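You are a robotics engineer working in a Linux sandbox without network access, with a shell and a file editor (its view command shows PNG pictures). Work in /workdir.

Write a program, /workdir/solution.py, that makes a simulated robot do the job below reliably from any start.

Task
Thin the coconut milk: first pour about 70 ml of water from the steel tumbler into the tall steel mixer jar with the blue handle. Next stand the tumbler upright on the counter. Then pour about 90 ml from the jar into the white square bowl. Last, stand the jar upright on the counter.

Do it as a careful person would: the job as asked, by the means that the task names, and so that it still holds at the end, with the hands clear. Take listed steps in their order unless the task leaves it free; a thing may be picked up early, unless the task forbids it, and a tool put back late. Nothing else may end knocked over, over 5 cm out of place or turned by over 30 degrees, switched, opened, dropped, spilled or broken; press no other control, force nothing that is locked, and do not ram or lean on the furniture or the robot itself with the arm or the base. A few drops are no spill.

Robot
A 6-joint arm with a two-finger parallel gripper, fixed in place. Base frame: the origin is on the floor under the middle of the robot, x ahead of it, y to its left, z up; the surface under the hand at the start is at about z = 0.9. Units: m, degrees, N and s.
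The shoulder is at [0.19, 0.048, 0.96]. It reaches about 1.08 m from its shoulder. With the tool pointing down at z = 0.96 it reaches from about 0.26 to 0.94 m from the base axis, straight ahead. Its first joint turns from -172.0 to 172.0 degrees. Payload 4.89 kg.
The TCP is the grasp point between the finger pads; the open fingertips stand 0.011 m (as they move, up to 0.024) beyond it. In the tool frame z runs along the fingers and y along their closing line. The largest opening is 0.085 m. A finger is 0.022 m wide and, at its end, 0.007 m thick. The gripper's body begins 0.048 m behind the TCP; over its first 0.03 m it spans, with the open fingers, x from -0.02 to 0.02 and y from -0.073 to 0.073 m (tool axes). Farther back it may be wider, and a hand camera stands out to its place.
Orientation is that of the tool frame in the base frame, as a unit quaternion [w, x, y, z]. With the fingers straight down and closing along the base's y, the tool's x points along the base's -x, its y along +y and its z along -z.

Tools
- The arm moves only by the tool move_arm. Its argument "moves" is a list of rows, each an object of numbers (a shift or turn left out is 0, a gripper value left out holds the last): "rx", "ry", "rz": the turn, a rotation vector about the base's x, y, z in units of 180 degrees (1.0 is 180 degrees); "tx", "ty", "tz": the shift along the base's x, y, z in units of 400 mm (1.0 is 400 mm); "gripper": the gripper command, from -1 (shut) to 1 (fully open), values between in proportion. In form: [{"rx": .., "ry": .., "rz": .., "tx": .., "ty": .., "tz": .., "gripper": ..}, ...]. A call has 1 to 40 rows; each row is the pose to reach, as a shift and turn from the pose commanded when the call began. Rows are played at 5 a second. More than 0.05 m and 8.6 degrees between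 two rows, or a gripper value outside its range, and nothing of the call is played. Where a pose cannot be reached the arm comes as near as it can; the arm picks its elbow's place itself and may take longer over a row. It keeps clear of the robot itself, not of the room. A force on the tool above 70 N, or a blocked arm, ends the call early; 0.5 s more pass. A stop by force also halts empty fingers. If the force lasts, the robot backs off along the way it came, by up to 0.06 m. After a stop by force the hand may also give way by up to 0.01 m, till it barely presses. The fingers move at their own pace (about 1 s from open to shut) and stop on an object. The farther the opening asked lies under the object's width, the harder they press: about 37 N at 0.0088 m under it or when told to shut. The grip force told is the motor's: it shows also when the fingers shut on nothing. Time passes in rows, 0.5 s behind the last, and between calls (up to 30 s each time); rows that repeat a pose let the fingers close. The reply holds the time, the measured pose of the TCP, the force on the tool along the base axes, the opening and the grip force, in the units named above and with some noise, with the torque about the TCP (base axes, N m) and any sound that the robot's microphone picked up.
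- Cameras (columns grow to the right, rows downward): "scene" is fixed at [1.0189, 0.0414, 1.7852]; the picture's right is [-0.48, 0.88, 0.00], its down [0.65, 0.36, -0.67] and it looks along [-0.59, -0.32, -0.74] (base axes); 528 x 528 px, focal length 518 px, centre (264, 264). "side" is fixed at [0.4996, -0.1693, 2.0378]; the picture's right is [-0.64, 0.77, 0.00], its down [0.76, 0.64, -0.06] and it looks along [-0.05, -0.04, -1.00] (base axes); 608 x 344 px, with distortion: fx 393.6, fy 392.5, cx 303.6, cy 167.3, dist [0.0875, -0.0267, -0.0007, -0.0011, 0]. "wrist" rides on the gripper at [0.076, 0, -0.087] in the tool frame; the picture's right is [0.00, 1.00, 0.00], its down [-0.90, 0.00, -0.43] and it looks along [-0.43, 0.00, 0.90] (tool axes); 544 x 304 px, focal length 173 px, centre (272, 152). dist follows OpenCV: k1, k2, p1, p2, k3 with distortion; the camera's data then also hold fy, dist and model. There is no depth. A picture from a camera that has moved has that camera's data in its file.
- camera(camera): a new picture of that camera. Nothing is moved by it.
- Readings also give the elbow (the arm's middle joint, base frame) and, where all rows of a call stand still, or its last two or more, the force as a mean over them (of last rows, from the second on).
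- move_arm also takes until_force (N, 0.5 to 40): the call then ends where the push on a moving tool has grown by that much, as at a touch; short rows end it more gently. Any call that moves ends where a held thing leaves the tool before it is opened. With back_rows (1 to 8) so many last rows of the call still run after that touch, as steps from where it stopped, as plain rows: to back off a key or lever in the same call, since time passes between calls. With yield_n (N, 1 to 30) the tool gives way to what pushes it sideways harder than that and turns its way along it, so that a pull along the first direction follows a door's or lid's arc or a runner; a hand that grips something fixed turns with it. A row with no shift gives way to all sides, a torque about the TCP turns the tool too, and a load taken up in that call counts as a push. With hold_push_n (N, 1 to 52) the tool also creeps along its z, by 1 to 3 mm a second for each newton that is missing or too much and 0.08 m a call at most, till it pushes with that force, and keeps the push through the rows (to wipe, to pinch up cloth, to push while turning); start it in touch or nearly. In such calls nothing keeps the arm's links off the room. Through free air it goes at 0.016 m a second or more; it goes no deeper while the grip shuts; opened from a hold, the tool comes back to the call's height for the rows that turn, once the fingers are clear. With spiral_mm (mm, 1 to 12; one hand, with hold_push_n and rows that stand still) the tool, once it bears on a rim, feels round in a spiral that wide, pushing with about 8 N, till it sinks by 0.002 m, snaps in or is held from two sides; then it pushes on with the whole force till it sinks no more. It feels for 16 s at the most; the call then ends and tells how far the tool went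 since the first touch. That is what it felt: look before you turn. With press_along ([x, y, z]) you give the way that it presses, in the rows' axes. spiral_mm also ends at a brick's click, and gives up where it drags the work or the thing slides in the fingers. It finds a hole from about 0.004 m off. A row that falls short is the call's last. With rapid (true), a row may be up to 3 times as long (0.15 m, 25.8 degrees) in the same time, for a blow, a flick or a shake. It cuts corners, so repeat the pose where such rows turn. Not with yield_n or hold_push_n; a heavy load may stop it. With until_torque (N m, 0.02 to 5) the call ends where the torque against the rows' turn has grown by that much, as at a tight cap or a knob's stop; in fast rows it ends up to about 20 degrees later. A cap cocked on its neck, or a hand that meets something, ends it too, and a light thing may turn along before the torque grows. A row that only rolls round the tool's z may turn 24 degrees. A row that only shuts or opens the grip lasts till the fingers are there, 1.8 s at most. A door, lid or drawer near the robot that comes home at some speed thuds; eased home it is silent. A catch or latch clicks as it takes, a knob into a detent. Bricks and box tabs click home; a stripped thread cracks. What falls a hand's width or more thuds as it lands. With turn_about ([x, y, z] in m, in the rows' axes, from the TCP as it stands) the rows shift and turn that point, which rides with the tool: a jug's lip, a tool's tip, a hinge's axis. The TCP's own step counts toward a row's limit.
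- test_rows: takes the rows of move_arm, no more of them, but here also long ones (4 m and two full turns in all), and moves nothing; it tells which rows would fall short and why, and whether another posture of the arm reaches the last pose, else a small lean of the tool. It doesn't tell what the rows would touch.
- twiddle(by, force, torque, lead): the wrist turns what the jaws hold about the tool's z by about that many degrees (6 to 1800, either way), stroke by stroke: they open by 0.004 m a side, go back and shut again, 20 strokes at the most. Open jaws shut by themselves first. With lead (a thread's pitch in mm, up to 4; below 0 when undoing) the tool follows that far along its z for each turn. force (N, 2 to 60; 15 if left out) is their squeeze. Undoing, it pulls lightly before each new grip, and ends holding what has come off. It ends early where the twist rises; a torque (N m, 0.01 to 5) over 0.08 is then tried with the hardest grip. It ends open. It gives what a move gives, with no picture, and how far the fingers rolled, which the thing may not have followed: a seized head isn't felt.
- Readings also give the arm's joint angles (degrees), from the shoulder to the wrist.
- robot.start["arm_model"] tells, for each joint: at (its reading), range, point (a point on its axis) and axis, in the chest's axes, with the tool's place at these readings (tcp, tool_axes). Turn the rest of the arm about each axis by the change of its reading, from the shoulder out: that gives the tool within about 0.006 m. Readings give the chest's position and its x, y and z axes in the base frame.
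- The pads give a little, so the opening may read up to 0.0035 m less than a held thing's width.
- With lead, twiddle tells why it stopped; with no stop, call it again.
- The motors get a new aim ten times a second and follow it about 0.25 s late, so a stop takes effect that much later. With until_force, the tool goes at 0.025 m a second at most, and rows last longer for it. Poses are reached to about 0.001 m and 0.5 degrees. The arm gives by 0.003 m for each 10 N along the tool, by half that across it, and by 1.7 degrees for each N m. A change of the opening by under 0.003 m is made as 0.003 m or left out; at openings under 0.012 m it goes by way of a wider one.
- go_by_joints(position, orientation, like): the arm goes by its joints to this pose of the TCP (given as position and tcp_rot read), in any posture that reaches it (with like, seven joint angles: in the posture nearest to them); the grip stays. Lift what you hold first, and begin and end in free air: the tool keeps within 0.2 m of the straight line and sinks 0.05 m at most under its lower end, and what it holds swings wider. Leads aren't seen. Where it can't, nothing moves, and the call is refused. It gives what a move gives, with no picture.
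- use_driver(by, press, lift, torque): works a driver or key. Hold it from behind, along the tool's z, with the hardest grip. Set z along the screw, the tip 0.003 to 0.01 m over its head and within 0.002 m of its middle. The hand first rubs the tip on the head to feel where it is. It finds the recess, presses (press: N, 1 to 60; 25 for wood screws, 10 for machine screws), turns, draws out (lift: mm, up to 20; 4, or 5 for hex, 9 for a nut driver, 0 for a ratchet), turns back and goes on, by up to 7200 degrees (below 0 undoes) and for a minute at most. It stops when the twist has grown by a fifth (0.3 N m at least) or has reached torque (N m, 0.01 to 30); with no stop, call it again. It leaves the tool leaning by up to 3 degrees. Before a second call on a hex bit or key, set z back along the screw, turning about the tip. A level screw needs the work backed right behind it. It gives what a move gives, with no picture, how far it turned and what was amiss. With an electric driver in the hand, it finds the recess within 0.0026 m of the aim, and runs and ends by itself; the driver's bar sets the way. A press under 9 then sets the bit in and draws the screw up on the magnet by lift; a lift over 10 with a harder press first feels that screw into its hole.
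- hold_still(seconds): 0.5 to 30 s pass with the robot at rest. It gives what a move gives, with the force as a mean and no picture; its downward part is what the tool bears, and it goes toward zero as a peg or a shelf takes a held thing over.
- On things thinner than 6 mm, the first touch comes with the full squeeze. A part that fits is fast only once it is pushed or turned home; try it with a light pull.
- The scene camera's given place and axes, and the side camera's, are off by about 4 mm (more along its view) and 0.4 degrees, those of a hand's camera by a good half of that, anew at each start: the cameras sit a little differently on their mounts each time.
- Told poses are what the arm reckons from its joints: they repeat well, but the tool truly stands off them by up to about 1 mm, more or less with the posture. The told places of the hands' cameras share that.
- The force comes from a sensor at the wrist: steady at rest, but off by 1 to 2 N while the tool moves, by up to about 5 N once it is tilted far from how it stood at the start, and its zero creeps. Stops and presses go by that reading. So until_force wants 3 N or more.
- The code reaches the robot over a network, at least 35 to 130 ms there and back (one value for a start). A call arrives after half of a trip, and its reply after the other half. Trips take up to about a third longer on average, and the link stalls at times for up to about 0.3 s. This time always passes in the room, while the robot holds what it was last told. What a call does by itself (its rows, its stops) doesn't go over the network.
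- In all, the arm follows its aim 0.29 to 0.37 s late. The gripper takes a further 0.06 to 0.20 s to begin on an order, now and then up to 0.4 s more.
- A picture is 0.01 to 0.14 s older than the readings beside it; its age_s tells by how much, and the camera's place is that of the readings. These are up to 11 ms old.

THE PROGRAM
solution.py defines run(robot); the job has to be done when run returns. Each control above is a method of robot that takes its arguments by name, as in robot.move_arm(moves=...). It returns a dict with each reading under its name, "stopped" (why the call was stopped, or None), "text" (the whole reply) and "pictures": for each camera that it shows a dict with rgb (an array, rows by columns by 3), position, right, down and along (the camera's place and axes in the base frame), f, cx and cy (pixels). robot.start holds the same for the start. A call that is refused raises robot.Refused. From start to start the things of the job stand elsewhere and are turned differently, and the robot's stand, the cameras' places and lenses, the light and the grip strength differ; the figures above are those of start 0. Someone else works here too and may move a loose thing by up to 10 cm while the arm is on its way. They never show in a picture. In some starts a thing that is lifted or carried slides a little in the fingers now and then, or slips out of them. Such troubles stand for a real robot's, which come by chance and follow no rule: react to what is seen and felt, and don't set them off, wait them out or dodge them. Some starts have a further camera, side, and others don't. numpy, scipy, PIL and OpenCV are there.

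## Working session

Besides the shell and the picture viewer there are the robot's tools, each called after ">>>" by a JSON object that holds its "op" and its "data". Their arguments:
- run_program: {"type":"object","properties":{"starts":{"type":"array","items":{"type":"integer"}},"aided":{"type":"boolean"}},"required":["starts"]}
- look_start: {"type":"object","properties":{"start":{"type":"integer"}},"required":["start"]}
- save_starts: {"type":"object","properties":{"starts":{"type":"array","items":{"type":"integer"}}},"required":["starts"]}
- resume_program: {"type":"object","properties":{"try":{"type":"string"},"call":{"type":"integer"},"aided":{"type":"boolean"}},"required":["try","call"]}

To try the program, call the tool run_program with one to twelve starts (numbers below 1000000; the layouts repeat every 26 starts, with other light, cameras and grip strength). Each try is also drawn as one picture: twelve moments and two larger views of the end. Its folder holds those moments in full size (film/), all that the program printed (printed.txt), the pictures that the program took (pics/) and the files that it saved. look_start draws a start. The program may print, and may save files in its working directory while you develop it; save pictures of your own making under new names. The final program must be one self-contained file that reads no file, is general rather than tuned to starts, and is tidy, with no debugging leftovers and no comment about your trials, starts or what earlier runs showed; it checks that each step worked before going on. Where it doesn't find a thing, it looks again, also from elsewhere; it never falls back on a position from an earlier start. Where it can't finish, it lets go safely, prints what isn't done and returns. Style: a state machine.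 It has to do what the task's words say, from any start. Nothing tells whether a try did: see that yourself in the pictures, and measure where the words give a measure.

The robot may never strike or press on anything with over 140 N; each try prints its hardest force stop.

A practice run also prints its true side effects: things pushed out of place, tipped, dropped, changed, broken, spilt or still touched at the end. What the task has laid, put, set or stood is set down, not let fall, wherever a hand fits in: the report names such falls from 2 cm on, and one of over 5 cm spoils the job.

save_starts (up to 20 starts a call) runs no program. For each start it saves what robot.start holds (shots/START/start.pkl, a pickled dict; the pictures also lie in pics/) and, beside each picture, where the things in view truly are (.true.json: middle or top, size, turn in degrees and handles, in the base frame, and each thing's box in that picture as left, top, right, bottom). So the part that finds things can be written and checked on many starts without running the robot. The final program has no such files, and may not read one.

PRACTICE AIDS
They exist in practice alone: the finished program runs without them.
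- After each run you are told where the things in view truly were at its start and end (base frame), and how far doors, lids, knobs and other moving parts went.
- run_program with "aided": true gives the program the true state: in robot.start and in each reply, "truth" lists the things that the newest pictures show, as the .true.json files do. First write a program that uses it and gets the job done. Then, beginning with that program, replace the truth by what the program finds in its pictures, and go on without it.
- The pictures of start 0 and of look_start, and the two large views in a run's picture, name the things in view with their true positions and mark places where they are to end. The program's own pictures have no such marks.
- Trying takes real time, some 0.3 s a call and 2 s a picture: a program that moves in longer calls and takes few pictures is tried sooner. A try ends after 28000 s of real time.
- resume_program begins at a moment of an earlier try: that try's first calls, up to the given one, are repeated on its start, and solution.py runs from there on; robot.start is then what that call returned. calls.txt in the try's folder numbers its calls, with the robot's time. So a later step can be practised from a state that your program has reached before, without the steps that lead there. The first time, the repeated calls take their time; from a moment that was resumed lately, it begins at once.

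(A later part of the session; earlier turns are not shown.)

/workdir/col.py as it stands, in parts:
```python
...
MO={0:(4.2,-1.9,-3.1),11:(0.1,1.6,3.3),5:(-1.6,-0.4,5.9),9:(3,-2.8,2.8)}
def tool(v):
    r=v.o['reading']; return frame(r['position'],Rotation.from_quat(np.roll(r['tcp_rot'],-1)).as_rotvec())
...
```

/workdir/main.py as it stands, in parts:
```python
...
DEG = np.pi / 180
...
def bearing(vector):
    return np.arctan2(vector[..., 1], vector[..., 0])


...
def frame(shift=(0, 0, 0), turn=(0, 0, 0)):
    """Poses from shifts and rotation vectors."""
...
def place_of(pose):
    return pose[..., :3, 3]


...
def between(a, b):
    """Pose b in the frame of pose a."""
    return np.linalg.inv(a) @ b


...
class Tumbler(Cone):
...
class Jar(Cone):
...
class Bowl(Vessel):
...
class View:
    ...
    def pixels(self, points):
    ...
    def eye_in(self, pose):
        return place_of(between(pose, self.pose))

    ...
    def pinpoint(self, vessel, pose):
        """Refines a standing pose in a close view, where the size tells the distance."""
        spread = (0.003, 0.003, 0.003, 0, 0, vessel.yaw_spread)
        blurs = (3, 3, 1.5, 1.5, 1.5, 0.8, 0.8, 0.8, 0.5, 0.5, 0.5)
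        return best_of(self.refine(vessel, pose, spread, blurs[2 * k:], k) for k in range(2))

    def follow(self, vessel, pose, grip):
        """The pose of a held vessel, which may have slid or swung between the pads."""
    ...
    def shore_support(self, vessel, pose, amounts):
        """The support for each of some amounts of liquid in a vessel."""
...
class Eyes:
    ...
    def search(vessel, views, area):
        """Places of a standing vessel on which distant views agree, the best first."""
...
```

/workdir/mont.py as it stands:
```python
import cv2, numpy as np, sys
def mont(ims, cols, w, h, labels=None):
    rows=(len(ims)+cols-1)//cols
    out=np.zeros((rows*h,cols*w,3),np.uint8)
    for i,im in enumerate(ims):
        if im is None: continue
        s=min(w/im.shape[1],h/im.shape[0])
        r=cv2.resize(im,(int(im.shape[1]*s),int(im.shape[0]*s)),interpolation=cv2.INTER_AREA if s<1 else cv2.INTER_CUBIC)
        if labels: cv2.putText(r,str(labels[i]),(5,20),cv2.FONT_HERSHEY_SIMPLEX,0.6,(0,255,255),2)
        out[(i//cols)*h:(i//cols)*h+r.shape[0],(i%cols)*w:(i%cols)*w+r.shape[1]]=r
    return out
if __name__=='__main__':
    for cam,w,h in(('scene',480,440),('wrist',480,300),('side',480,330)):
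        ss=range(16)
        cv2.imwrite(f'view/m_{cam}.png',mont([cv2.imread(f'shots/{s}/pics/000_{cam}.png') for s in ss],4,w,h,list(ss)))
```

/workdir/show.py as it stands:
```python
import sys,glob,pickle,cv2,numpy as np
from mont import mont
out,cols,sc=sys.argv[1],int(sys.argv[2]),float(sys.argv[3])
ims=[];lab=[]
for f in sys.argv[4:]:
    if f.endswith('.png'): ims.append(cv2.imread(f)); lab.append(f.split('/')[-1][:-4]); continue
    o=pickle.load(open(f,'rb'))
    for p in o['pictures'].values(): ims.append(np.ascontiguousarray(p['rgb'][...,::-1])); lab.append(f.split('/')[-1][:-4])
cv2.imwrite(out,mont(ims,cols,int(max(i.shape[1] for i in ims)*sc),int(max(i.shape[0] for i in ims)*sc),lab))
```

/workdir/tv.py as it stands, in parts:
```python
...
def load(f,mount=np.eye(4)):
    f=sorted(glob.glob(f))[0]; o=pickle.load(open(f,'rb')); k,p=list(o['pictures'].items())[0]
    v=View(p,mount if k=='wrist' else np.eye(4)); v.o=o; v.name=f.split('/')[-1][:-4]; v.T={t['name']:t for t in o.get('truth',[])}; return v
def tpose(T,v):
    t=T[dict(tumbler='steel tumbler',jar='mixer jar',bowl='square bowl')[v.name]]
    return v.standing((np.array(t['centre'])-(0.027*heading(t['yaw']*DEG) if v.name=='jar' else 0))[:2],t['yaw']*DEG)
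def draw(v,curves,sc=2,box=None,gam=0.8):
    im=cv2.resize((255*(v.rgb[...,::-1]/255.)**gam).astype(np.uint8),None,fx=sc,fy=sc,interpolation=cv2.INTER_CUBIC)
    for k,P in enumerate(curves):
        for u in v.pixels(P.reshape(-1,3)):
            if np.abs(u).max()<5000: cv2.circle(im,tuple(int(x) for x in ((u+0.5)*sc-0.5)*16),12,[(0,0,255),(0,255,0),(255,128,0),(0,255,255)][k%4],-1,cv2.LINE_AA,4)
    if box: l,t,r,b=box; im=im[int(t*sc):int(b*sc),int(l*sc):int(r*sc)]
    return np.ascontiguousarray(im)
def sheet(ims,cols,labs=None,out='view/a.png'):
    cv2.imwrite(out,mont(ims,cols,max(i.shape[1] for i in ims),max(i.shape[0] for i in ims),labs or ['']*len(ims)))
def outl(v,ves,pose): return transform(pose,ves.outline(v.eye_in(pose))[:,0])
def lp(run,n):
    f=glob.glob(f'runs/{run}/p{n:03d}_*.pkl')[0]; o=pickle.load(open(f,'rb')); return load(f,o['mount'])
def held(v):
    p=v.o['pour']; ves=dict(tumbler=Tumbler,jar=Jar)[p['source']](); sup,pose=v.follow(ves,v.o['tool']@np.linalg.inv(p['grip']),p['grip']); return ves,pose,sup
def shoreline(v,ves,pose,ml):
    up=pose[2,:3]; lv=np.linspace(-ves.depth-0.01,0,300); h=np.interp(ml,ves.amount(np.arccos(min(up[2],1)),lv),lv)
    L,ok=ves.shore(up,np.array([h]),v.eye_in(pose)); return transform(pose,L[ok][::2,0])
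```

```bash
cd /workdir; cat > fitp.py <<'EOF'
import pickle,numpy as np,sys,re
from scipy.optimize import least_squares
from scipy.sparse import lil_matrix
np.set_printoptions(precision=4,suppress=True,linewidth=200)
name=sys.argv[1]
R=[r for r in pickle.load(open('dev/shores.pkl','rb')) if r['ves']==name and r['sup']>0.33 and len(r['w'])>30 and r['tag'] not in('11:shut','0:j35a','0:jback45','0:jback0')]
if name=='tumbler': zk=np.array([-0.101,-0.055,-0.013,0]); r0=np.array([0.0305,0.032,0.033,0.0357])
else: zk=np.array([-0.164,-0.11,-0.06,0]); r0=0.0701+0.09*zk
K=len(zk)
def group(t):
    s,n=t.split(':')
    if s=='r12': return s+('a' if int(n) in(12,17,18,42,45,50,51) else 'b')
    if 'back' in n or n=='down': return s+'b'
    m=re.search(r'\d+',n); a=int(m.group()) if m else 0
    return s+'a' if a<=(45 if name=='tumbler' else 58) else None
gs=[group(r['tag']) for r in R]; GN=sorted(set(gs)-{None})
def vol(rk,dep,up,h):
    z=-dep*(np.arange(300)+.5)/300; r=np.interp(z,zk,rk); s=max(np.hypot(*up[:2]),0.01); d=np.clip((h-up[2]*z)/s/r,-1,1)
    return (r*r*(np.arccos(-d)+d*np.sqrt(1-d*d))).mean()*dep*1e6
def upv(r,s):
    u=r['up']+s[0]*np.array([r['up'][2],0,-r['up'][0]])+s[1]*np.array([0,1,0]); return u/np.linalg.norm(u)
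N0=K+1+len(GN)
def res(x,pat=False):
    rk=x[:K]; out=[np.array([(rk[-1]-r0[-1])*3000])]; own=[-1]
    for i,r in enumerate(R):
        h=x[N0+3*i]; sl=x[N0+1+3*i:N0+3+3*i]; up=upv(r,sl)
        t=(h-r['eye']@up)/(r['rays']@up); P=r['eye']+t[:,None]*r['rays']
        o=[(np.hypot(P[:,0],P[:,1])-np.interp(P[:,2],zk,rk))/t*173*np.sqrt(r['w']),sl*57.3*(2 if r['tag'].startswith('r12') or r['tag'].endswith('b') else 0.5)]
        if gs[i]: o.append([(vol(rk,x[K],up,h)-1e4*x[K+1+GN.index(gs[i])])/(3 if name=='tumbler' else 8)])
        out.append(np.concatenate(o)); own+=[i]*len(out[-1])
    if pat:
        S=lil_matrix((len(own),len(x))); S[:,:N0]=1
        for k,i in enumerate(own):
            if i>=0: S[k,N0+3*i:N0+3*i+3]=1
        return S
    return np.concatenate(out)
x0=np.r_[r0,-zk[0],[1e-4*np.median([r['ml'] for r,g in zip(R,gs) if g==G]) for G in GN],np.array([[r['h'],0,0] for r in R]).ravel()]
o=least_squares(res,x0,loss='soft_l1',f_scale=0.5,x_scale='jac',max_nfev=30); x=o.x
o=least_squares(res,x,loss='cauchy',f_scale=0.5,x_scale='jac',max_nfev=30); x=o.x
print(np.median(np.abs(o.fun)),'\nz',zk,'\nr',x[:K],'\ndepth',x[K])
for i,r in enumerate(R):
    th=np.arccos(r['up'][2]); u=np.array([-np.sin(th),0,np.cos(th)]); cap=vol(x[:K],x[K],u,max(-x[:K]*np.sin(th)+zk*np.cos(th)))
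    print(r['tag'].ljust(12),'tilt %.1f old %.0f new %.0f cap %.0f'%(np.degrees(th),r['ml'],vol(x[:K],x[K],upv(r,x[N0+1+3*i:N0+3+3*i]),x[N0+3*i]),cap),(x[N0+1+3*i:N0+3+3*i]*57.3).round(1))
EOF
export OMP_NUM_THREADS=1 OPENBLAS_NUM_THREADS=1; python3 fitp.py tumbler > /tmp/a.txt & python3 fitp.py jar > /tmp/b.txt; wait; paste /tmp/a.txt /tmp/b.txt | expand -t 70
```

```text
0.22177867831127385                                                   0.24788171224537464 
z [-0.101 -0.055 -0.013  0.   ]                                       z [-0.164 -0.11  -0.06   0.   ] 
r [0.03   0.032  0.0336 0.0357]                                       r [0.0569 0.0614 0.0648 0.0699] 
depth 0.10274079586562741                                             depth 0.15089691474220907
0:shut       tilt 0.3 old 192 new 203 cap 334 [ 2.3 -0.6]             0:jshut      tilt 0.4 old 596 new 459 cap 1933 [-0.7  1.2]
0:t0         tilt 0.1 old 194 new 202 cap 334 [ 0.8 -1.2]             0:jup        tilt 1.5 old 598 new 457 cap 1912 [-1.6  0.7]
0:t20a       tilt 20.0 old 191 new 200 cap 287 [ 0.1 -0.8]            0:j20a       tilt 20.9 old 593 new 455 cap 1549 [-1.4  0.2]
0:t35a       tilt 34.7 old 185 new 203 cap 246 [5.1 0.2]              0:j45a       tilt 44.3 old 528 new 445 cap 1006 [ 1.  -1.2]
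0:t45a       tilt 44.7 old 186 new 203 cap 211 [4.2 0.2]              0:j50a       tilt 49.5 old 540 new 438 cap 843 [-0.4  0.6]
0:t52a       tilt 51.4 old 188 new 201 cap 181 [2.4 0.3]              0:j53a       tilt 52.7 old 528 new 445 cap 734 [0.3 0.6]
0:t58a       tilt 56.6 old 162 new 179 cap 152 [2.1 0.3]              0:j56a       tilt 55.3 old 535 new 450 cap 644 [-0.1  0.4]
0:t58b       tilt 56.0 old 154 new 162 cap 156 [0.2 0. ]              0:j58a       tilt 57.5 old 528 new 456 cap 573 [0.3 0.6]
0:t64a       tilt 61.3 old 138 new 150 cap 120 [1.4 0.8]              0:j58b       tilt 58.0 old 526 new 456 cap 557 [0.5 0.1]
0:t64b       tilt 61.3 old 109 new 129 cap 120 [ 2.3 -0.6]            0:j60a       tilt 59.8 old 530 new 458 cap 501 [-0.   0.5]
0:back62     tilt 59.5 old 71 new 92 cap 133 [ 3.  -0.5]              0:j62a       tilt 61.7 old 542 new 463 cap 445 [-0.3  0.5]
0:back45     tilt 42.7 old 86 new 99 cap 219 [ 2.2 -0.3]              0:j62b       tilt 61.6 old 492 new 435 cap 448 [ 0.4 -0. ]
0:back20     tilt 17.4 old 87 new 94 cap 293 [ 0.4 -0.4]              0:jback57    tilt 56.9 old 492 new 424 cap 591 [0.4 0.2]
0:down       tilt 0.3 old 84 new 87 cap 334 [-4.3 -0.6]               0:jback20    tilt 21.3 old 536 new 412 cap 1541 [0.5 0.8]
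11:t0        tilt 0.4 old 158 new 161 cap 334 [-2.1 -0.6]             11:jshut     tilt 0.2 old 588 new 451 cap 1935 [-1.   0.9]
11:t20a      tilt 19.7 old 157 new 166 cap 287 [-0.1  0.2]            11:jup       tilt 1.9 old 582 new 450 cap 1904 [-0.5  0.6]
11:t35a      tilt 34.8 old 156 new 167 cap 246 [0.5 0.1]              11:j20a      tilt 21.1 old 575 new 447 cap 1545 [-0.3  0.5]
11:t45a      tilt 44.8 old 146 new 165 cap 211 [3.2 0.7]              11:j35a      tilt 35.5 old 554 new 447 cap 1237 [0.2 2.3]
11:t52a      tilt 51.8 old 149 new 164 cap 179 [ 2.  -0.1]            11:j45a      tilt 44.5 old 549 new 451 cap 1000 [0.5 0.1]
11:t58a      tilt 57.5 old 141 new 163 cap 146 [2.8 1.1]              11:j50a      tilt 49.5 old 527 new 444 cap 842 [0.6 0.3]
11:t58b      tilt 57.4 old 135 new 154 cap 147 [ 2.5 -0.2]            11:j53a      tilt 52.4 old 523 new 445 cap 743 [0.6 0. ]
11:t64a      tilt 63.3 old 118 new 135 cap 107 [ 1.7 -0. ]            11:j56a      tilt 55.6 old 535 new 448 cap 636 [-0.4  0.5]
11:t64b      tilt 63.3 old 91 new 107 cap 107 [1.5 0.1]               11:j58a      tilt 57.6 old 538 new 451 cap 571 [-0.4  0.3]
11:t70a      tilt 69.5 old 81 new 92 cap 68 [ 1.6 -0.1]               11:j60a      tilt 59.6 old 530 new 453 cap 508 [-0.2  0.4]
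11:t70b      tilt 69.5 old 56 new 69 cap 68 [1.3 0.1]                 11:j62a      tilt 61.4 old 525 new 453 cap 453 [-0.1  0.3]
11:back62    tilt 61.7 old 61 new 73 cap 118 [2.1 0.1]                11:j62b      tilt 61.5 old 486 new 427 cap 451 [ 0.4 -0. ]
11:back45    tilt 44.8 old 68 new 78 cap 211 [1.1 0.2]                11:j64a      tilt 63.2 old 488 new 411 cap 402 [-0.6  0.1]
11:back20    tilt 19.5 old 70 new 75 cap 288 [-0.7  0.3]              11:j64b      tilt 63.5 old 452 new 394 cap 395 [0.2 0.2]
11:back0     tilt 0.3 old 69 new 72 cap 334 [-1.7 -1. ]               11:jback59   tilt 58.9 old 488 new 389 cap 529 [-1.4 -0.1]
11:down      tilt 0.4 old 67 new 72 cap 334 [-0.5 -0.5]               11:jback45   tilt 44.8 old 494 new 377 cap 991 [-0.8  0.4]
5:shut       tilt 0.6 old 179 new 189 cap 334 [ 1.6 -0.1]             11:jback20   tilt 21.4 old 490 new 369 cap 1540 [0.6 0.4]
5:t0         tilt 0.2 old 178 new 185 cap 334 [-0.1  0.8]             11:jback0    tilt 2.3 old 503 new 371 cap 1896 [-0.4  0. ]
5:t20a       tilt 19.8 old 177 new 186 cap 287 [-0.1  0.1]            5:jshut      tilt 0.4 old 608 new 468 cap 1932 [-1.5  0.5]
5:t35a       tilt 34.6 old 170 new 185 cap 246 [3.2 0.1]              5:jup        tilt 1.3 old 606 new 467 cap 1915 [-1.6  0.4]
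5:t45a       tilt 45.1 old 168 new 185 cap 209 [ 2.6 -0.1]            5:j20a       tilt 20.8 old 628 new 464 cap 1552 [-3.6 -0.2]
5:t52a       tilt 51.7 old 166 new 185 cap 179 [3.  0.1]              5:j35a       tilt 36.0 old 570 new 466 cap 1226 [ 0.8 -0.7]
5:t58a       tilt 57.7 old 148 new 172 cap 145 [ 3.2 -1.4]            5:j45a       tilt 44.6 old 590 new 464 cap 996 [-1.  -0.2]
5:t58b       tilt 57.5 old 124 new 147 cap 146 [2.6 0.3]              5:j50a       tilt 49.8 old 552 new 451 cap 834 [-0.3  0.4]
5:t64a       tilt 63.7 old 110 new 129 cap 104 [2.  1.3]              5:j53a       tilt 52.6 old 536 new 457 cap 737 [0.3 0.6]
5:t64b       tilt 63.5 old 94 new 113 cap 105 [2.1 0.3]               5:j56a       tilt 55.7 old 524 new 464 cap 632 [0.9 0.2]
5:t70a       tilt 69.7 old 74 new 91 cap 67 [ 1.9 -0.4]               5:j58a       tilt 57.6 old 546 new 463 cap 568 [-0.2  0.4]
5:t70b       tilt 69.6 old 58 new 71 cap 67 [ 1.5 -0.1]               5:j60a       tilt 59.7 old 524 new 470 cap 505 [0.8 0.5]
5:back62     tilt 61.4 old 58 new 75 cap 120 [ 2.7 -0. ]              5:j62a       tilt 61.6 old 554 new 471 cap 446 [-0.5  0.3]
5:back45     tilt 44.7 old 70 new 81 cap 211 [ 1.1 -0.4]              5:j62b       tilt 61.7 old 508 new 444 cap 446 [0.2 0.4]
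5:back20     tilt 19.5 old 72 new 75 cap 288 [-1.9 -0.3]              5:j64a       tilt 63.7 old 482 new 437 cap 388 [0.5 0.9]
5:back0      tilt 0.6 old 71 new 75 cap 333 [-1.  -0.9]               5:j64b       tilt 63.8 old 432 new 383 cap 386 [0.2 0.3]
5:down       tilt 0.5 old 70 new 74 cap 334 [-0.9 -0.5]               5:jback59    tilt 58.8 old 469 new 381 cap 531 [-1.1  0.2]
r12:12       tilt 0.3 old 158 new 165 cap 334 [ 0.  -0.6]             5:jback45    tilt 45.0 old 476 new 367 cap 985 [-0.5 -0.1]
r12:17       tilt 31.8 old 157 new 166 cap 255 [0.2 0.5]              5:jback20    tilt 21.0 old 483 new 352 cap 1548 [-0.3 -0.1]
r12:18       tilt 45.4 old 146 new 165 cap 208 [3.1 0. ]              5:jback0     tilt 2.4 old 480 new 362 cap 1895 [1.2 0.8]
r12:23       tilt 55.9 old 64 new 80 cap 156 [ 2.6 -0. ]              r12:42       tilt 0.3 old 577 new 442 cap 1933 [-0.4  1.2]
r12:28       tilt 0.2 old 76 new 79 cap 334 [-2.9 -0.1]               r12:45       tilt 1.6 old 569 new 444 cap 1909 [0.1 0.4]
r12:32       tilt 0.3 old 75 new 80 cap 334 [-1.4 -1. ]               r12:50       tilt 0.3 old 578 new 441 cap 1933 [-0.7  1.1]
                                                                      r12:51       tilt 52.0 old 517 new 437 cap 757 [0.6 0. ]
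                                                                      r12:56       tilt 57.4 old 410 new 346 cap 577 [0.4 0.2]
                                                                      r12:61       tilt 1.0 old 458 new 333 cap 1921 [ 0.3 -0.1]
                                                                      r12:65       tilt 0.1 old 467 new 332 cap 1936 [-0.3  0.4]
```

```bash
cd /workdir; cat > t2.py <<'EOF'
from col import *
Jar.bore,Jar.taper,Jar.depth=0.0698,0.078,0.151
ims=[];labs=[]
def one(v,ves,tag,guess):
    sup,p=v.pinpoint(ves,guess); am=np.arange(20,250,.5) if ves.name=='bowl' else np.arange(200,600,.5); r=v.shore_support(ves,p,am); ml=am[r.argmax()]
    print(tag,v.name,'sup %.2f dz %.1f ml %.1f (%.2f)'%(sup,1e3*(p[2,3]-ves.top),ml,r.max()),'eye',v.eye_in(p))
    if ves.name=='bowl':
        c=v.pixels(place_of(p)).astype(int); ims.append(draw(v,[outl(v,ves,p)[::2],shoreline(v,ves,p,ml)],4,(max(c[0]-85,0),max(c[1]-85,0),c[0]+85,c[1]+85),2.0)); labs.append(f'{tag} {ml}')
for s in (0,11,5):
    for n in('jar0','jar1','jpre','jar2','bowl'):
        v=load(f'runs/010_start{s}/p*_{n}.pkl',frame(np.array(MO[s])*1e-3)); ves=Bowl() if n=='bowl' else Jar(); one(v,ves,s,tpose(v.T,ves))
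for n,ves in((1,Jar()),(37,Jar()),(68,Jar()),(36,Bowl()),(69,Bowl())):
    v=lp('012_start11',n); one(v,ves,'r12',v.o['vessels'][ves.name])
sheet(ims,3,labs)
EOF
python3 t2.py
```

```text
0 p001_jar0 sup 0.64 dz 0.1 ml 341.0 (0.64) eye [-0.0035  0.0009  0.1519]
0 p021_jar1 sup 0.64 dz 0.0 ml 441.0 (0.65) eye [-0.0028  0.0016  0.1515]
0 p022_jpre sup 0.46 dz -0.8 ml 455.5 (0.60) eye [-0.0029 -0.1046  0.139 ]
0 p042_jar2 sup 0.61 dz 0.2 ml 406.0 (0.64) eye [0.0021 0.0091 0.1518]
0 p043_bowl sup 0.66 dz -3.4 ml 20.0 (0.79) eye [0.0045 0.0012 0.1748]
11 p001_jar0 sup 0.76 dz 1.2 ml 351.0 (0.79) eye [-0.0005 -0.0009  0.1448]
11 p021_jar1 sup 0.77 dz 1.4 ml 437.0 (0.77) eye [ 0.0003 -0.0019  0.145 ]
11 p022_jpre sup 0.57 dz 0.6 ml 454.5 (0.66) eye [ 0.001  -0.103   0.1329]
11 p043_jar2 sup 0.75 dz 1.1 ml 360.0 (0.74) eye [ 0.0035 -0.0005  0.1452]
11 p044_bowl sup 0.62 dz -2.0 ml 69.0 (1.05) eye [ 0.0015 -0.0022  0.1683]
5 p001_jar0 sup 0.71 dz -0.1 ml 347.0 (0.73) eye [0.0007 0.0021 0.144 ]
5 p021_jar1 sup 0.70 dz 0.1 ml 450.5 (0.74) eye [0.0006 0.002  0.1435]
5 p022_jpre sup 0.56 dz -0.2 ml 474.0 (0.68) eye [ 0.0022 -0.1032  0.1305]
5 p043_jar2 sup 0.72 dz 0.1 ml 336.0 (0.71) eye [0.0048 0.0033 0.1438]
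5 p044_bowl sup 0.54 dz -3.1 ml 103.0 (1.02) eye [ 0.002  -0.0027  0.1665]
r12 p001_inspect_wrist sup 0.68 dz 6.6 ml 342.0 (0.71) eye [0.0034 0.0015 0.2128]
r12 p037_reach_wrist sup 0.55 dz 1.4 ml 448.0 (0.64) eye [ 0.0058 -0.1078  0.1422]
r12 p068_check_standing_wrist sup 0.60 dz 0.8 ml 328.5 (0.67) eye [-0.1148  0.0014  0.137 ]
r12 p036_inspect_wrist sup 0.75 dz -2.0 ml 20.0 (0.44) eye [-0.0003  0.0059  0.198 ]
r12 p069_check_bowl_wrist sup 0.42 dz -1.9 ml 115.5 (0.71) eye [-0.     -0.0023  0.1978]
```

View /workdir/view/a.png

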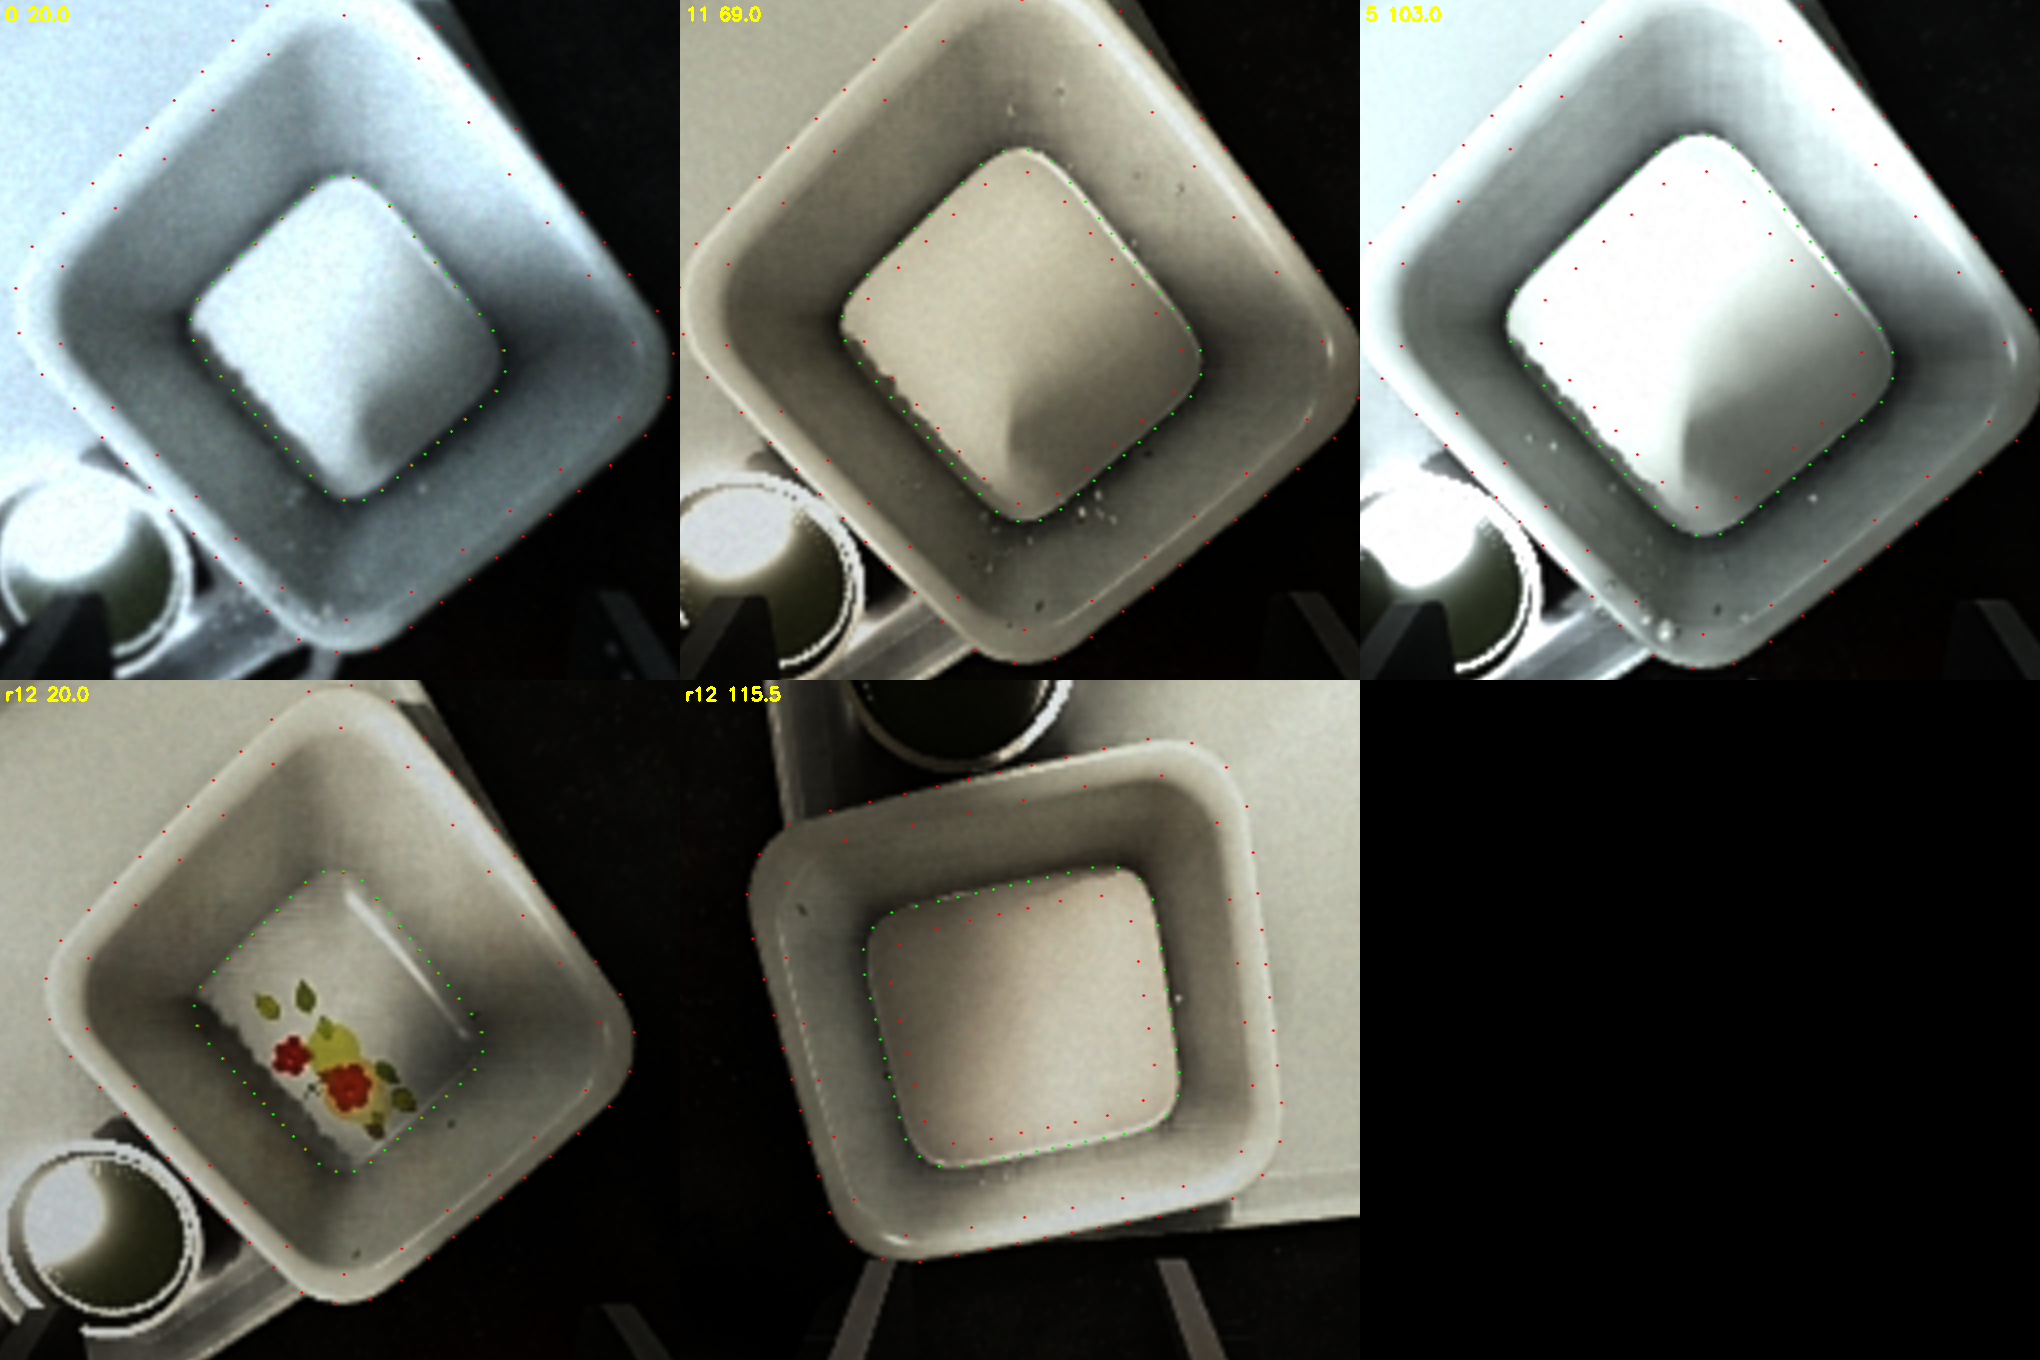

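```bash
cd /workdir; cat > t3.py <<'EOF'
from col import *
import os
if not os.path.exists('/tmp/held.pkl'):
  out=[]
  for s in (0,11,5):
    m=frame(np.array(MO[s])*1e-3)
    for f in sorted(glob.glob(f'runs/010_start{s}/p*.pkl')):
        n=f.split('_')[-1][:-4]
        if n in('jar0','jar1','jar2','bowl','pre','jpre') or n[0]=='s' and n!='shut': continue
        v=load(f,m)
        if n in('shut','jshut'):
            ves=Tumbler() if n=='shut' else Jar(); p=tpose(v.T,ves); T=tool(v)
            yaw=bearing(T[:3,2]) if n=='shut' else bearing(place_of(p)-place_of(T))
            grip=between(frame(place_of(p),yaw*Z),T)
        sup,p=v.follow(ves,tool(v)@np.linalg.inv(grip),grip); grip=between(p,tool(v)); out.append((f,m,ves.name,p,f'{s}:{n}'))
  for n in (12,17,18,23,28,32,42,45,50,51,56,61,65):
    v=lp('012_start11',n); ves,pose,sup=held(v); out.append((f'runs/012_start11/p{n:03d}*',v.o['mount'],ves.name,pose,f'r:{n}'))
  pickle.dump(out,open('/tmp/held.pkl','wb'))
H=pickle.load(open('/tmp/held.pkl','rb'))
S=dict(tumbler=[(0.0355,0.06,0.101),(0.0342,0.04,0.1027),(0.0337,0.036,0.102),(0.0332,0.03,0.102),(0.0328,0.02,0.102),(0.0328,0.03,0.102)],jar=[(0.0698,0.078,0.151),(0.0698,0.078,0.157),(0.0691,0.075,0.157),(0.0691,0.085,0.157)])[sys.argv[1]]
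for f,m,name,p,tag in H:
    if name!=sys.argv[1] or tag[-1]=='a' and tag[-3:-1]>'52': continue
    v=load(f,m); ves=Tumbler() if name=='tumbler' else Jar(); line='%-10s %4.1f'%(tag,np.arccos(p[2,2])/DEG)
    for ves.bore,ves.taper,ves.depth in S:
        am=np.arange(52,280,.5) if name=='tumbler' else np.arange(250,600,.5); r=v.shore_support(ves,p,am); line+=' | %3.0f %.2f'%(am[r.argmax()],r.max())
    print(line)
EOF
python3 t3.py tumbler > /tmp/a.txt; python3 t3.py jar > /tmp/b.txt;  paste /tmp/a.txt /tmp/b.txt | expand -t 90
```

```text
0:shut      0.3 | 192 0.42 | 200 0.42 | 198 0.39 |  52 0.37 | 202 0.36 |  52 0.40         0:jshut     0.4 | 476 0.49 | 539 0.49 | 538 0.49 | 529 0.49
0:t0        0.1 | 194 0.42 |  52 0.51 | 198 0.45 |  52 0.45 | 203 0.43 |  52 0.50         0:jup       1.5 | 478 0.33 | 540 0.33 | 540 0.34 | 529 0.34
0:t20a     20.0 | 191 0.82 | 201 0.84 | 198 0.82 | 199 0.79 | 204 0.80 | 196 0.71         0:j20a     20.9 | 470 0.50 | 534 0.50 | 538 0.51 | 528 0.51
0:t35a     34.7 | 185 0.50 | 196 0.48 | 194 0.43 | 196 0.41 | 200 0.43 | 194 0.37         0:j35a     34.5 | 382 0.44 | 444 0.44 | 452 0.45 | 457 0.45
0:t45a     44.7 | 186 0.42 | 196 0.42 | 205 0.39 | 206 0.38 | 200 0.40 | 192 0.37         0:j45a     44.3 | 420 0.67 | 476 0.67 | 478 0.64 | 467 0.58
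0:t52a     51.4 | 188 0.34 | 200 0.35 | 202 0.34 | 204 0.33 | 210 0.36 | 204 0.30         0:j50a     49.5 | 440 0.61 | 492 0.61 | 498 0.64 | 488 0.60
0:t58b     56.0 | 154 0.36 | 155 0.40 | 154 0.39 | 165 0.39 | 161 0.44 | 167 0.38         0:j58b     58.0 | 448 0.66 | 492 0.67 | 496 0.69 | 482 0.53
0:t64b     61.3 | 109 0.40 | 122 0.50 | 121 0.50 | 124 0.52 | 128 0.55 | 124 0.48         0:j62b     61.6 | 426 0.75 | 466 0.76 | 471 0.72 | 452 0.60
0:t70b     66.5 |  74 0.33 |  85 0.41 |  85 0.42 |  87 0.44 |  90 0.50 |  88 0.41         0:jback57  56.9 | 412 0.62 | 455 0.63 | 462 0.64 | 454 0.52
0:back62   59.5 |  71 0.40 |  81 0.53 |  80 0.53 |  82 0.55 |  86 0.63 |  83 0.51         0:jback45  44.6 | 478 0.30 | 536 0.30 | 567 0.31 | 555 0.39
0:back45   42.7 |  86 0.66 |  95 0.74 |  94 0.73 |  96 0.74 |  98 0.77 |  96 0.68         0:jback20  21.3 | 412 0.57 | 476 0.57 | 476 0.59 | 470 0.55
0:back20   17.4 |  87 0.55 |  94 0.56 |  93 0.56 |  94 0.56 |  95 0.56 |  94 0.54         0:jback0    3.1 | 447 0.51 | 510 0.51 | 510 0.51 | 502 0.53
0:back0     3.1 | 280 0.21 |  81 0.20 |  80 0.20 |  80 0.20 |  80 0.20 |  82 0.20         11:jshut    0.2 | 467 0.58 | 530 0.58 | 530 0.58 | 520 0.59
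0:down      0.3 |  84 0.35 |  90 0.34 |  90 0.35 |  90 0.35 |  90 0.34 |  90 0.36         11:jup      1.9 | 460 0.51 | 522 0.51 | 522 0.51 | 514 0.51
11:shut     0.5 | 142 0.45 | 164 0.46 | 162 0.48 | 162 0.48 | 166 0.48 | 160 0.48         11:j20a    21.1 | 453 0.62 | 516 0.61 | 518 0.63 | 510 0.62
11:t0       0.4 | 158 0.43 | 166 0.43 | 162 0.43 | 163 0.43 | 166 0.43 | 160 0.45         11:j35a    35.5 | 422 0.38 | 486 0.38 | 499 0.41 | 498 0.48
11:t20a    19.7 | 157 0.93 | 167 0.92 | 164 0.90 | 166 0.88 | 169 0.90 | 164 0.81         11:j45a    44.5 | 437 0.65 | 494 0.65 | 499 0.66 | 491 0.53
11:t35a    34.8 | 156 0.91 | 167 0.91 | 165 0.88 | 166 0.86 | 170 0.90 | 164 0.76         11:j50a    49.5 | 428 0.70 | 480 0.70 | 485 0.71 | 475 0.57
11:t45a    44.8 | 146 0.62 | 158 0.66 | 156 0.63 | 158 0.63 | 162 0.67 | 156 0.59         11:j62b    61.5 | 420 0.72 | 460 0.72 | 464 0.72 | 447 0.59
11:t52a    51.8 | 149 0.57 | 160 0.62 | 160 0.60 | 162 0.59 | 164 0.64 | 160 0.55         11:j64b    63.5 | 387 0.80 | 423 0.80 | 428 0.82 | 419 0.70
11:t58b    57.4 | 135 0.44 | 146 0.50 | 146 0.49 | 149 0.49 | 152 0.55 | 148 0.45         11:jback59 58.9 | 412 0.52 | 454 0.52 | 462 0.54 | 451 0.60
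11:t64b    63.3 |  91 0.48 | 102 0.59 | 102 0.59 | 104 0.61 | 108 0.63 | 104 0.57         11:jback45 44.8 | 386 0.78 | 440 0.78 | 444 0.82 | 438 0.85
11:t70b    69.5 |  56 0.53 |  65 0.64 |  65 0.66 |  67 0.69 |  69 0.73 |  67 0.66         11:jback20 21.4 | 364 0.58 | 426 0.58 | 429 0.59 | 426 0.56
11:back62  61.7 |  61 0.50 |  66 0.66 |  66 0.67 |  68 0.71 |  70 0.80 |  68 0.65         11:jback0   2.3 | 377 0.59 | 440 0.59 | 441 0.59 | 436 0.58
11:back45  44.8 |  68 0.81 |  76 0.89 |  76 0.88 |  77 0.89 |  78 0.90 |  78 0.85         5:jshut     0.4 | 485 0.55 | 548 0.55 | 548 0.56 | 538 0.55
11:back20  19.5 |  70 0.67 |  77 0.67 |  76 0.67 |  76 0.67 |  77 0.66 |  77 0.68         5:jup       1.3 | 486 0.48 | 550 0.48 | 548 0.49 | 537 0.49
11:back0    0.3 |  69 0.42 |  74 0.41 |  73 0.42 |  74 0.42 |  72 0.41 |  74 0.42         5:j20a     20.8 | 509 0.40 | 572 0.40 | 574 0.40 | 563 0.37
11:down     0.4 |  67 0.59 |  72 0.59 |  71 0.59 |  72 0.59 |  71 0.58 |  72 0.58         5:j35a     36.0 | 450 0.70 | 513 0.70 | 516 0.66 | 504 0.59
5:shut      0.6 | 179 0.48 | 188 0.48 | 184 0.46 | 184 0.44 | 188 0.44 |  52 0.48         5:j45a     44.6 | 473 0.66 | 531 0.66 | 539 0.62 | 514 0.61
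5:t0        0.2 | 178 0.52 | 186 0.54 | 184 0.54 | 184 0.52 | 188 0.53 |  52 0.53         5:j50a     49.8 | 451 0.65 | 504 0.65 | 510 0.70 | 500 0.70
5:t20a     19.8 | 177 0.88 | 187 0.88 | 184 0.87 | 185 0.83 | 189 0.85 | 182 0.75         5:j62b     61.7 | 437 0.74 | 477 0.74 | 482 0.80 | 470 0.73
5:t35a     34.6 | 170 0.69 | 180 0.69 | 178 0.62 | 180 0.59 | 184 0.63 | 177 0.50         5:j64b     63.8 | 377 0.76 | 412 0.77 | 418 0.85 | 404 0.72
5:t45a     45.1 | 168 0.61 | 179 0.64 | 178 0.60 | 179 0.58 | 184 0.63 | 176 0.51         5:jback59  58.8 | 389 0.56 | 429 0.56 | 437 0.55 | 435 0.59
5:t52a     51.7 | 166 0.69 | 178 0.71 | 176 0.69 | 178 0.69 | 184 0.71 | 176 0.66         5:jback45  45.0 | 370 0.84 | 422 0.84 | 426 0.82 | 419 0.75
5:t58b     57.5 | 124 0.57 | 136 0.63 | 136 0.62 | 138 0.63 | 142 0.69 | 138 0.59         5:jback20  21.0 | 356 0.62 | 420 0.62 | 421 0.61 | 418 0.58
5:t64b     63.5 |  94 0.50 | 106 0.58 | 106 0.58 | 108 0.60 | 111 0.65 | 108 0.57         5:jback0    2.4 | 356 0.51 | 418 0.51 | 418 0.52 | 414 0.52
5:t70b     69.6 |  58 0.49 |  67 0.58 |  68 0.60 |  69 0.63 |  70 0.69 |  70 0.60         r:42        0.3 | 448 0.42 | 511 0.42 | 514 0.43 | 511 0.43
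5:back62   61.4 |  58 0.58 |  66 0.66 |  66 0.66 |  68 0.69 |  70 0.79 |  68 0.65         r:45        1.6 | 446 0.44 | 510 0.44 | 510 0.44 | 502 0.42
5:back45   44.7 |  70 0.83 |  78 0.90 |  78 0.89 |  79 0.89 |  80 0.89 |  80 0.87         r:50        0.3 | 455 0.62 | 518 0.62 | 518 0.63 | 509 0.65
5:back20   19.5 |  72 0.60 |  78 0.59 |  77 0.59 |  78 0.59 |  78 0.57 |  78 0.60         r:51       52.0 | 424 0.78 | 474 0.78 | 478 0.78 | 468 0.64
5:back0     0.6 |  71 0.51 |  76 0.51 |  74 0.51 |  76 0.51 |  75 0.50 |  76 0.50         r:56       57.4 | 338 0.74 | 378 0.74 | 382 0.77 | 371 0.64
5:down      0.5 |  70 0.46 |  75 0.46 |  74 0.46 |  74 0.46 |  74 0.45 |  75 0.47         r:61        1.0 | 330 0.66 | 394 0.66 | 394 0.66 | 391 0.64
r:12        0.3 | 158 0.50 | 166 0.51 | 164 0.52 | 164 0.52 | 167 0.52 | 162 0.50         r:65        0.1 | 340 0.48 | 403 0.48 | 403 0.48 | 400 0.48
r:17       31.8 | 157 0.89 | 167 0.89 | 166 0.87 | 166 0.85 | 170 0.88 | 164 0.75         
r:18       45.4 | 146 0.60 | 157 0.65 | 156 0.62 | 157 0.61 | 162 0.67 | 156 0.56         
r:23       55.9 |  64 0.55 |  72 0.69 |  72 0.69 |  74 0.71 |  76 0.79 |  74 0.66         
r:28        0.2 |  76 0.47 |  82 0.46 |  80 0.47 |  80 0.47 |  80 0.45 |  82 0.48         
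r:32        0.3 |  75 0.58 |  80 0.57 |  80 0.58 |  80 0.58 |  80 0.56 |  81 0.59         
```

```bash
cd /workdir; python3 show.py view/a.png 3 1.15 runs/010_start9/p*_{jshut,jup,j35a,j45a,j50a,j56a,jback45,jback0,jar2}.pkl; python3 - <<'EOF'
import pickle,glob
for f in sorted(glob.glob('/workdir/runs/010_start9/p*.pkl')):
    r=pickle.load(open(f,'rb'))['reading']; print(f.split('/')[-1],r['time_s'],r['finger_gap'],r['finger_force'],r['contact_force'],r['moment'])
EOF
```

```text
p001_jar0.pkl 8.1 0.0852 0.1 [-0.3, -2.0, 0.2] [0.28, -0.03, 0.03]
p002_pre.pkl 15.8 0.0852 0.1 [-1.9, -0.5, 1.4] [0.16, -0.06, 0.16]
p003_shut.pkl 22.0 0.0688 21.0 [-2.9, -0.1, 1.5] [0.12, -0.11, 0.18]
p004_t0.pkl 32.3 0.0704 20.0 [-1.7, -2.8, -0.5] [0.26, 0.06, 0.37]
p005_t20a.pkl 34.4 0.0696 20.8 [-3.4, -2.5, 13.6] [0.19, -0.12, 0.09]
p006_t35a.pkl 36.2 0.0684 20.6 [-2.9, -1.7, 13.4] [0.26, -0.15, 0.12]
p007_t45a.pkl 37.7 0.068 19.7 [-1.4, 0.5, 15.3] [0.01, -0.31, 0.02]
p008_t52a.pkl 39.0 0.0676 18.6 [-0.3, 0.3, 16.2] [0.18, -0.11, -0.01]
p009_t58a.pkl 40.3 0.0672 18.1 [-1.3, 1.2, 17.1] [-0.04, -0.15, -0.02]
p010_t58b.pkl 48.6 0.0672 17.9 [-1.7, 0.7, 16.7] [-0.03, -0.14, 0.01]
p011_t64a.pkl 49.7 0.0672 16.3 [-1.3, 1.4, 20.7] [-0.03, -0.29, -0.03]
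p012_s64.pkl 49.7 0.0672 16.3 [-1.3, 1.4, 20.7] [-0.03, -0.29, -0.03]
p013_t64b.pkl 58.2 0.0672 16.2 [-1.5, 0.7, 20.3] [0.01, -0.33, 0.0]
p014_t70a.pkl 59.3 0.0672 15.8 [0.2, 2.1, 21.8] [-0.21, -0.36, 0.03]
p015_t70b.pkl 67.8 0.0672 15.6 [0.4, 2.0, 21.6] [-0.24, -0.27, 0.04]
p016_back62.pkl 69.5 0.0672 15.2 [-1.9, 0.5, 16.9] [-0.12, 0.03, 0.01]
p017_back45.pkl 71.4 0.0052 1.6 [-0.2, -0.6, -0.1] [0.09, -0.03, 0.01]
p018_back20.pkl 75.3 0.0 17.3 [-0.9, -2.0, 1.0] [0.23, -0.04, 0.17]
p019_back0.pkl 78.2 0.0 16.7 [-2.2, -2.6, 0.7] [0.21, -0.11, 0.35]
p020_down.pkl 92.3 0.0848 0.0 [-2.1, 0.0, 1.6] [0.14, -0.04, 0.13]
p021_jar1.pkl 104.2 0.0848 0.0 [0.2, -0.3, 0.3] [0.03, 0.04, 0.01]
p022_jpre.pkl 106.3 0.0848 0.1 [0.9, -0.4, -0.5] [0.08, 0.11, -0.03]
p023_jshut.pkl 114.0 0.0048 19.3 [-2.9, 2.8, 1.4] [0.0, 0.26, -0.07]
p024_jup.pkl 118.2 0.0064 21.2 [1.1, 1.5, -15.0] [0.2, 0.78, -0.03]
p025_j20a.pkl 136.2 0.0048 19.0 [1.3, 1.0, -14.8] [-0.45, 0.29, -0.01]
p026_j35a.pkl 138.7 0.0048 18.8 [0.0, 2.9, -15.3] [-0.42, -0.03, 0.13]
p027_j45a.pkl 140.7 0.0044 19.0 [0.1, 2.9, -15.4] [-0.29, -0.1, 0.21]
p028_j50a.pkl 141.9 0.0044 18.6 [0.4, 4.4, -15.7] [-0.23, -0.2, 0.28]
p029_s50.pkl 146.1 0.0044 18.8 [0.7, 4.2, -15.0] [-0.16, -0.24, 0.27]
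p030_j50b.pkl 158.6 0.0044 19.3 [0.6, 4.0, -15.5] [-0.17, -0.2, 0.27]
p031_j53a.pkl 159.5 0.0044 18.6 [-0.2, 5.7, -15.1] [-0.27, -0.33, 0.44]
p032_j56a.pkl 165.4 0.0048 18.8 [-1.0, 5.6, -16.0] [-0.23, -0.38, 0.53]
p033_j58a.pkl 170.5 0.0048 18.7 [-0.5, 5.8, -15.8] [-0.16, -0.4, 0.51]
p034_j60a.pkl 175.5 0.0048 19.0 [0.0, 5.9, -16.8] [-0.23, -0.33, 0.5]
p035_s60.pkl 179.7 0.0048 18.9 [-0.3, 5.8, -16.3] [-0.22, -0.32, 0.51]
p036_j60b.pkl 192.2 0.0048 18.8 [-0.1, 5.8, -16.2] [-0.22, -0.31, 0.5]
p037_jback55.pkl 193.3 0.0044 19.0 [0.1, 5.6, -15.9] [-0.28, -0.21, 0.42]
p038_jback45.pkl 195.2 0.0044 18.9 [0.0, 4.4, -15.0] [-0.28, -0.16, 0.26]
p039_jback20.pkl 198.3 0.0048 18.8 [0.3, 1.6, -13.6] [-0.46, 0.22, 0.03]
p040_jback0.pkl 201.0 0.0056 20.0 [1.3, -0.7, -13.8] [-0.54, 0.64, -0.01]
p041_jar2.pkl 228.1 0.0852 0.0 [0.9, -1.2, -0.5] [0.18, 0.15, 0.04]
p042_bowl.pkl 232.9 0.0852 0.0 [0.6, -0.7, -0.1] [0.09, 0.09, 0.03]
```

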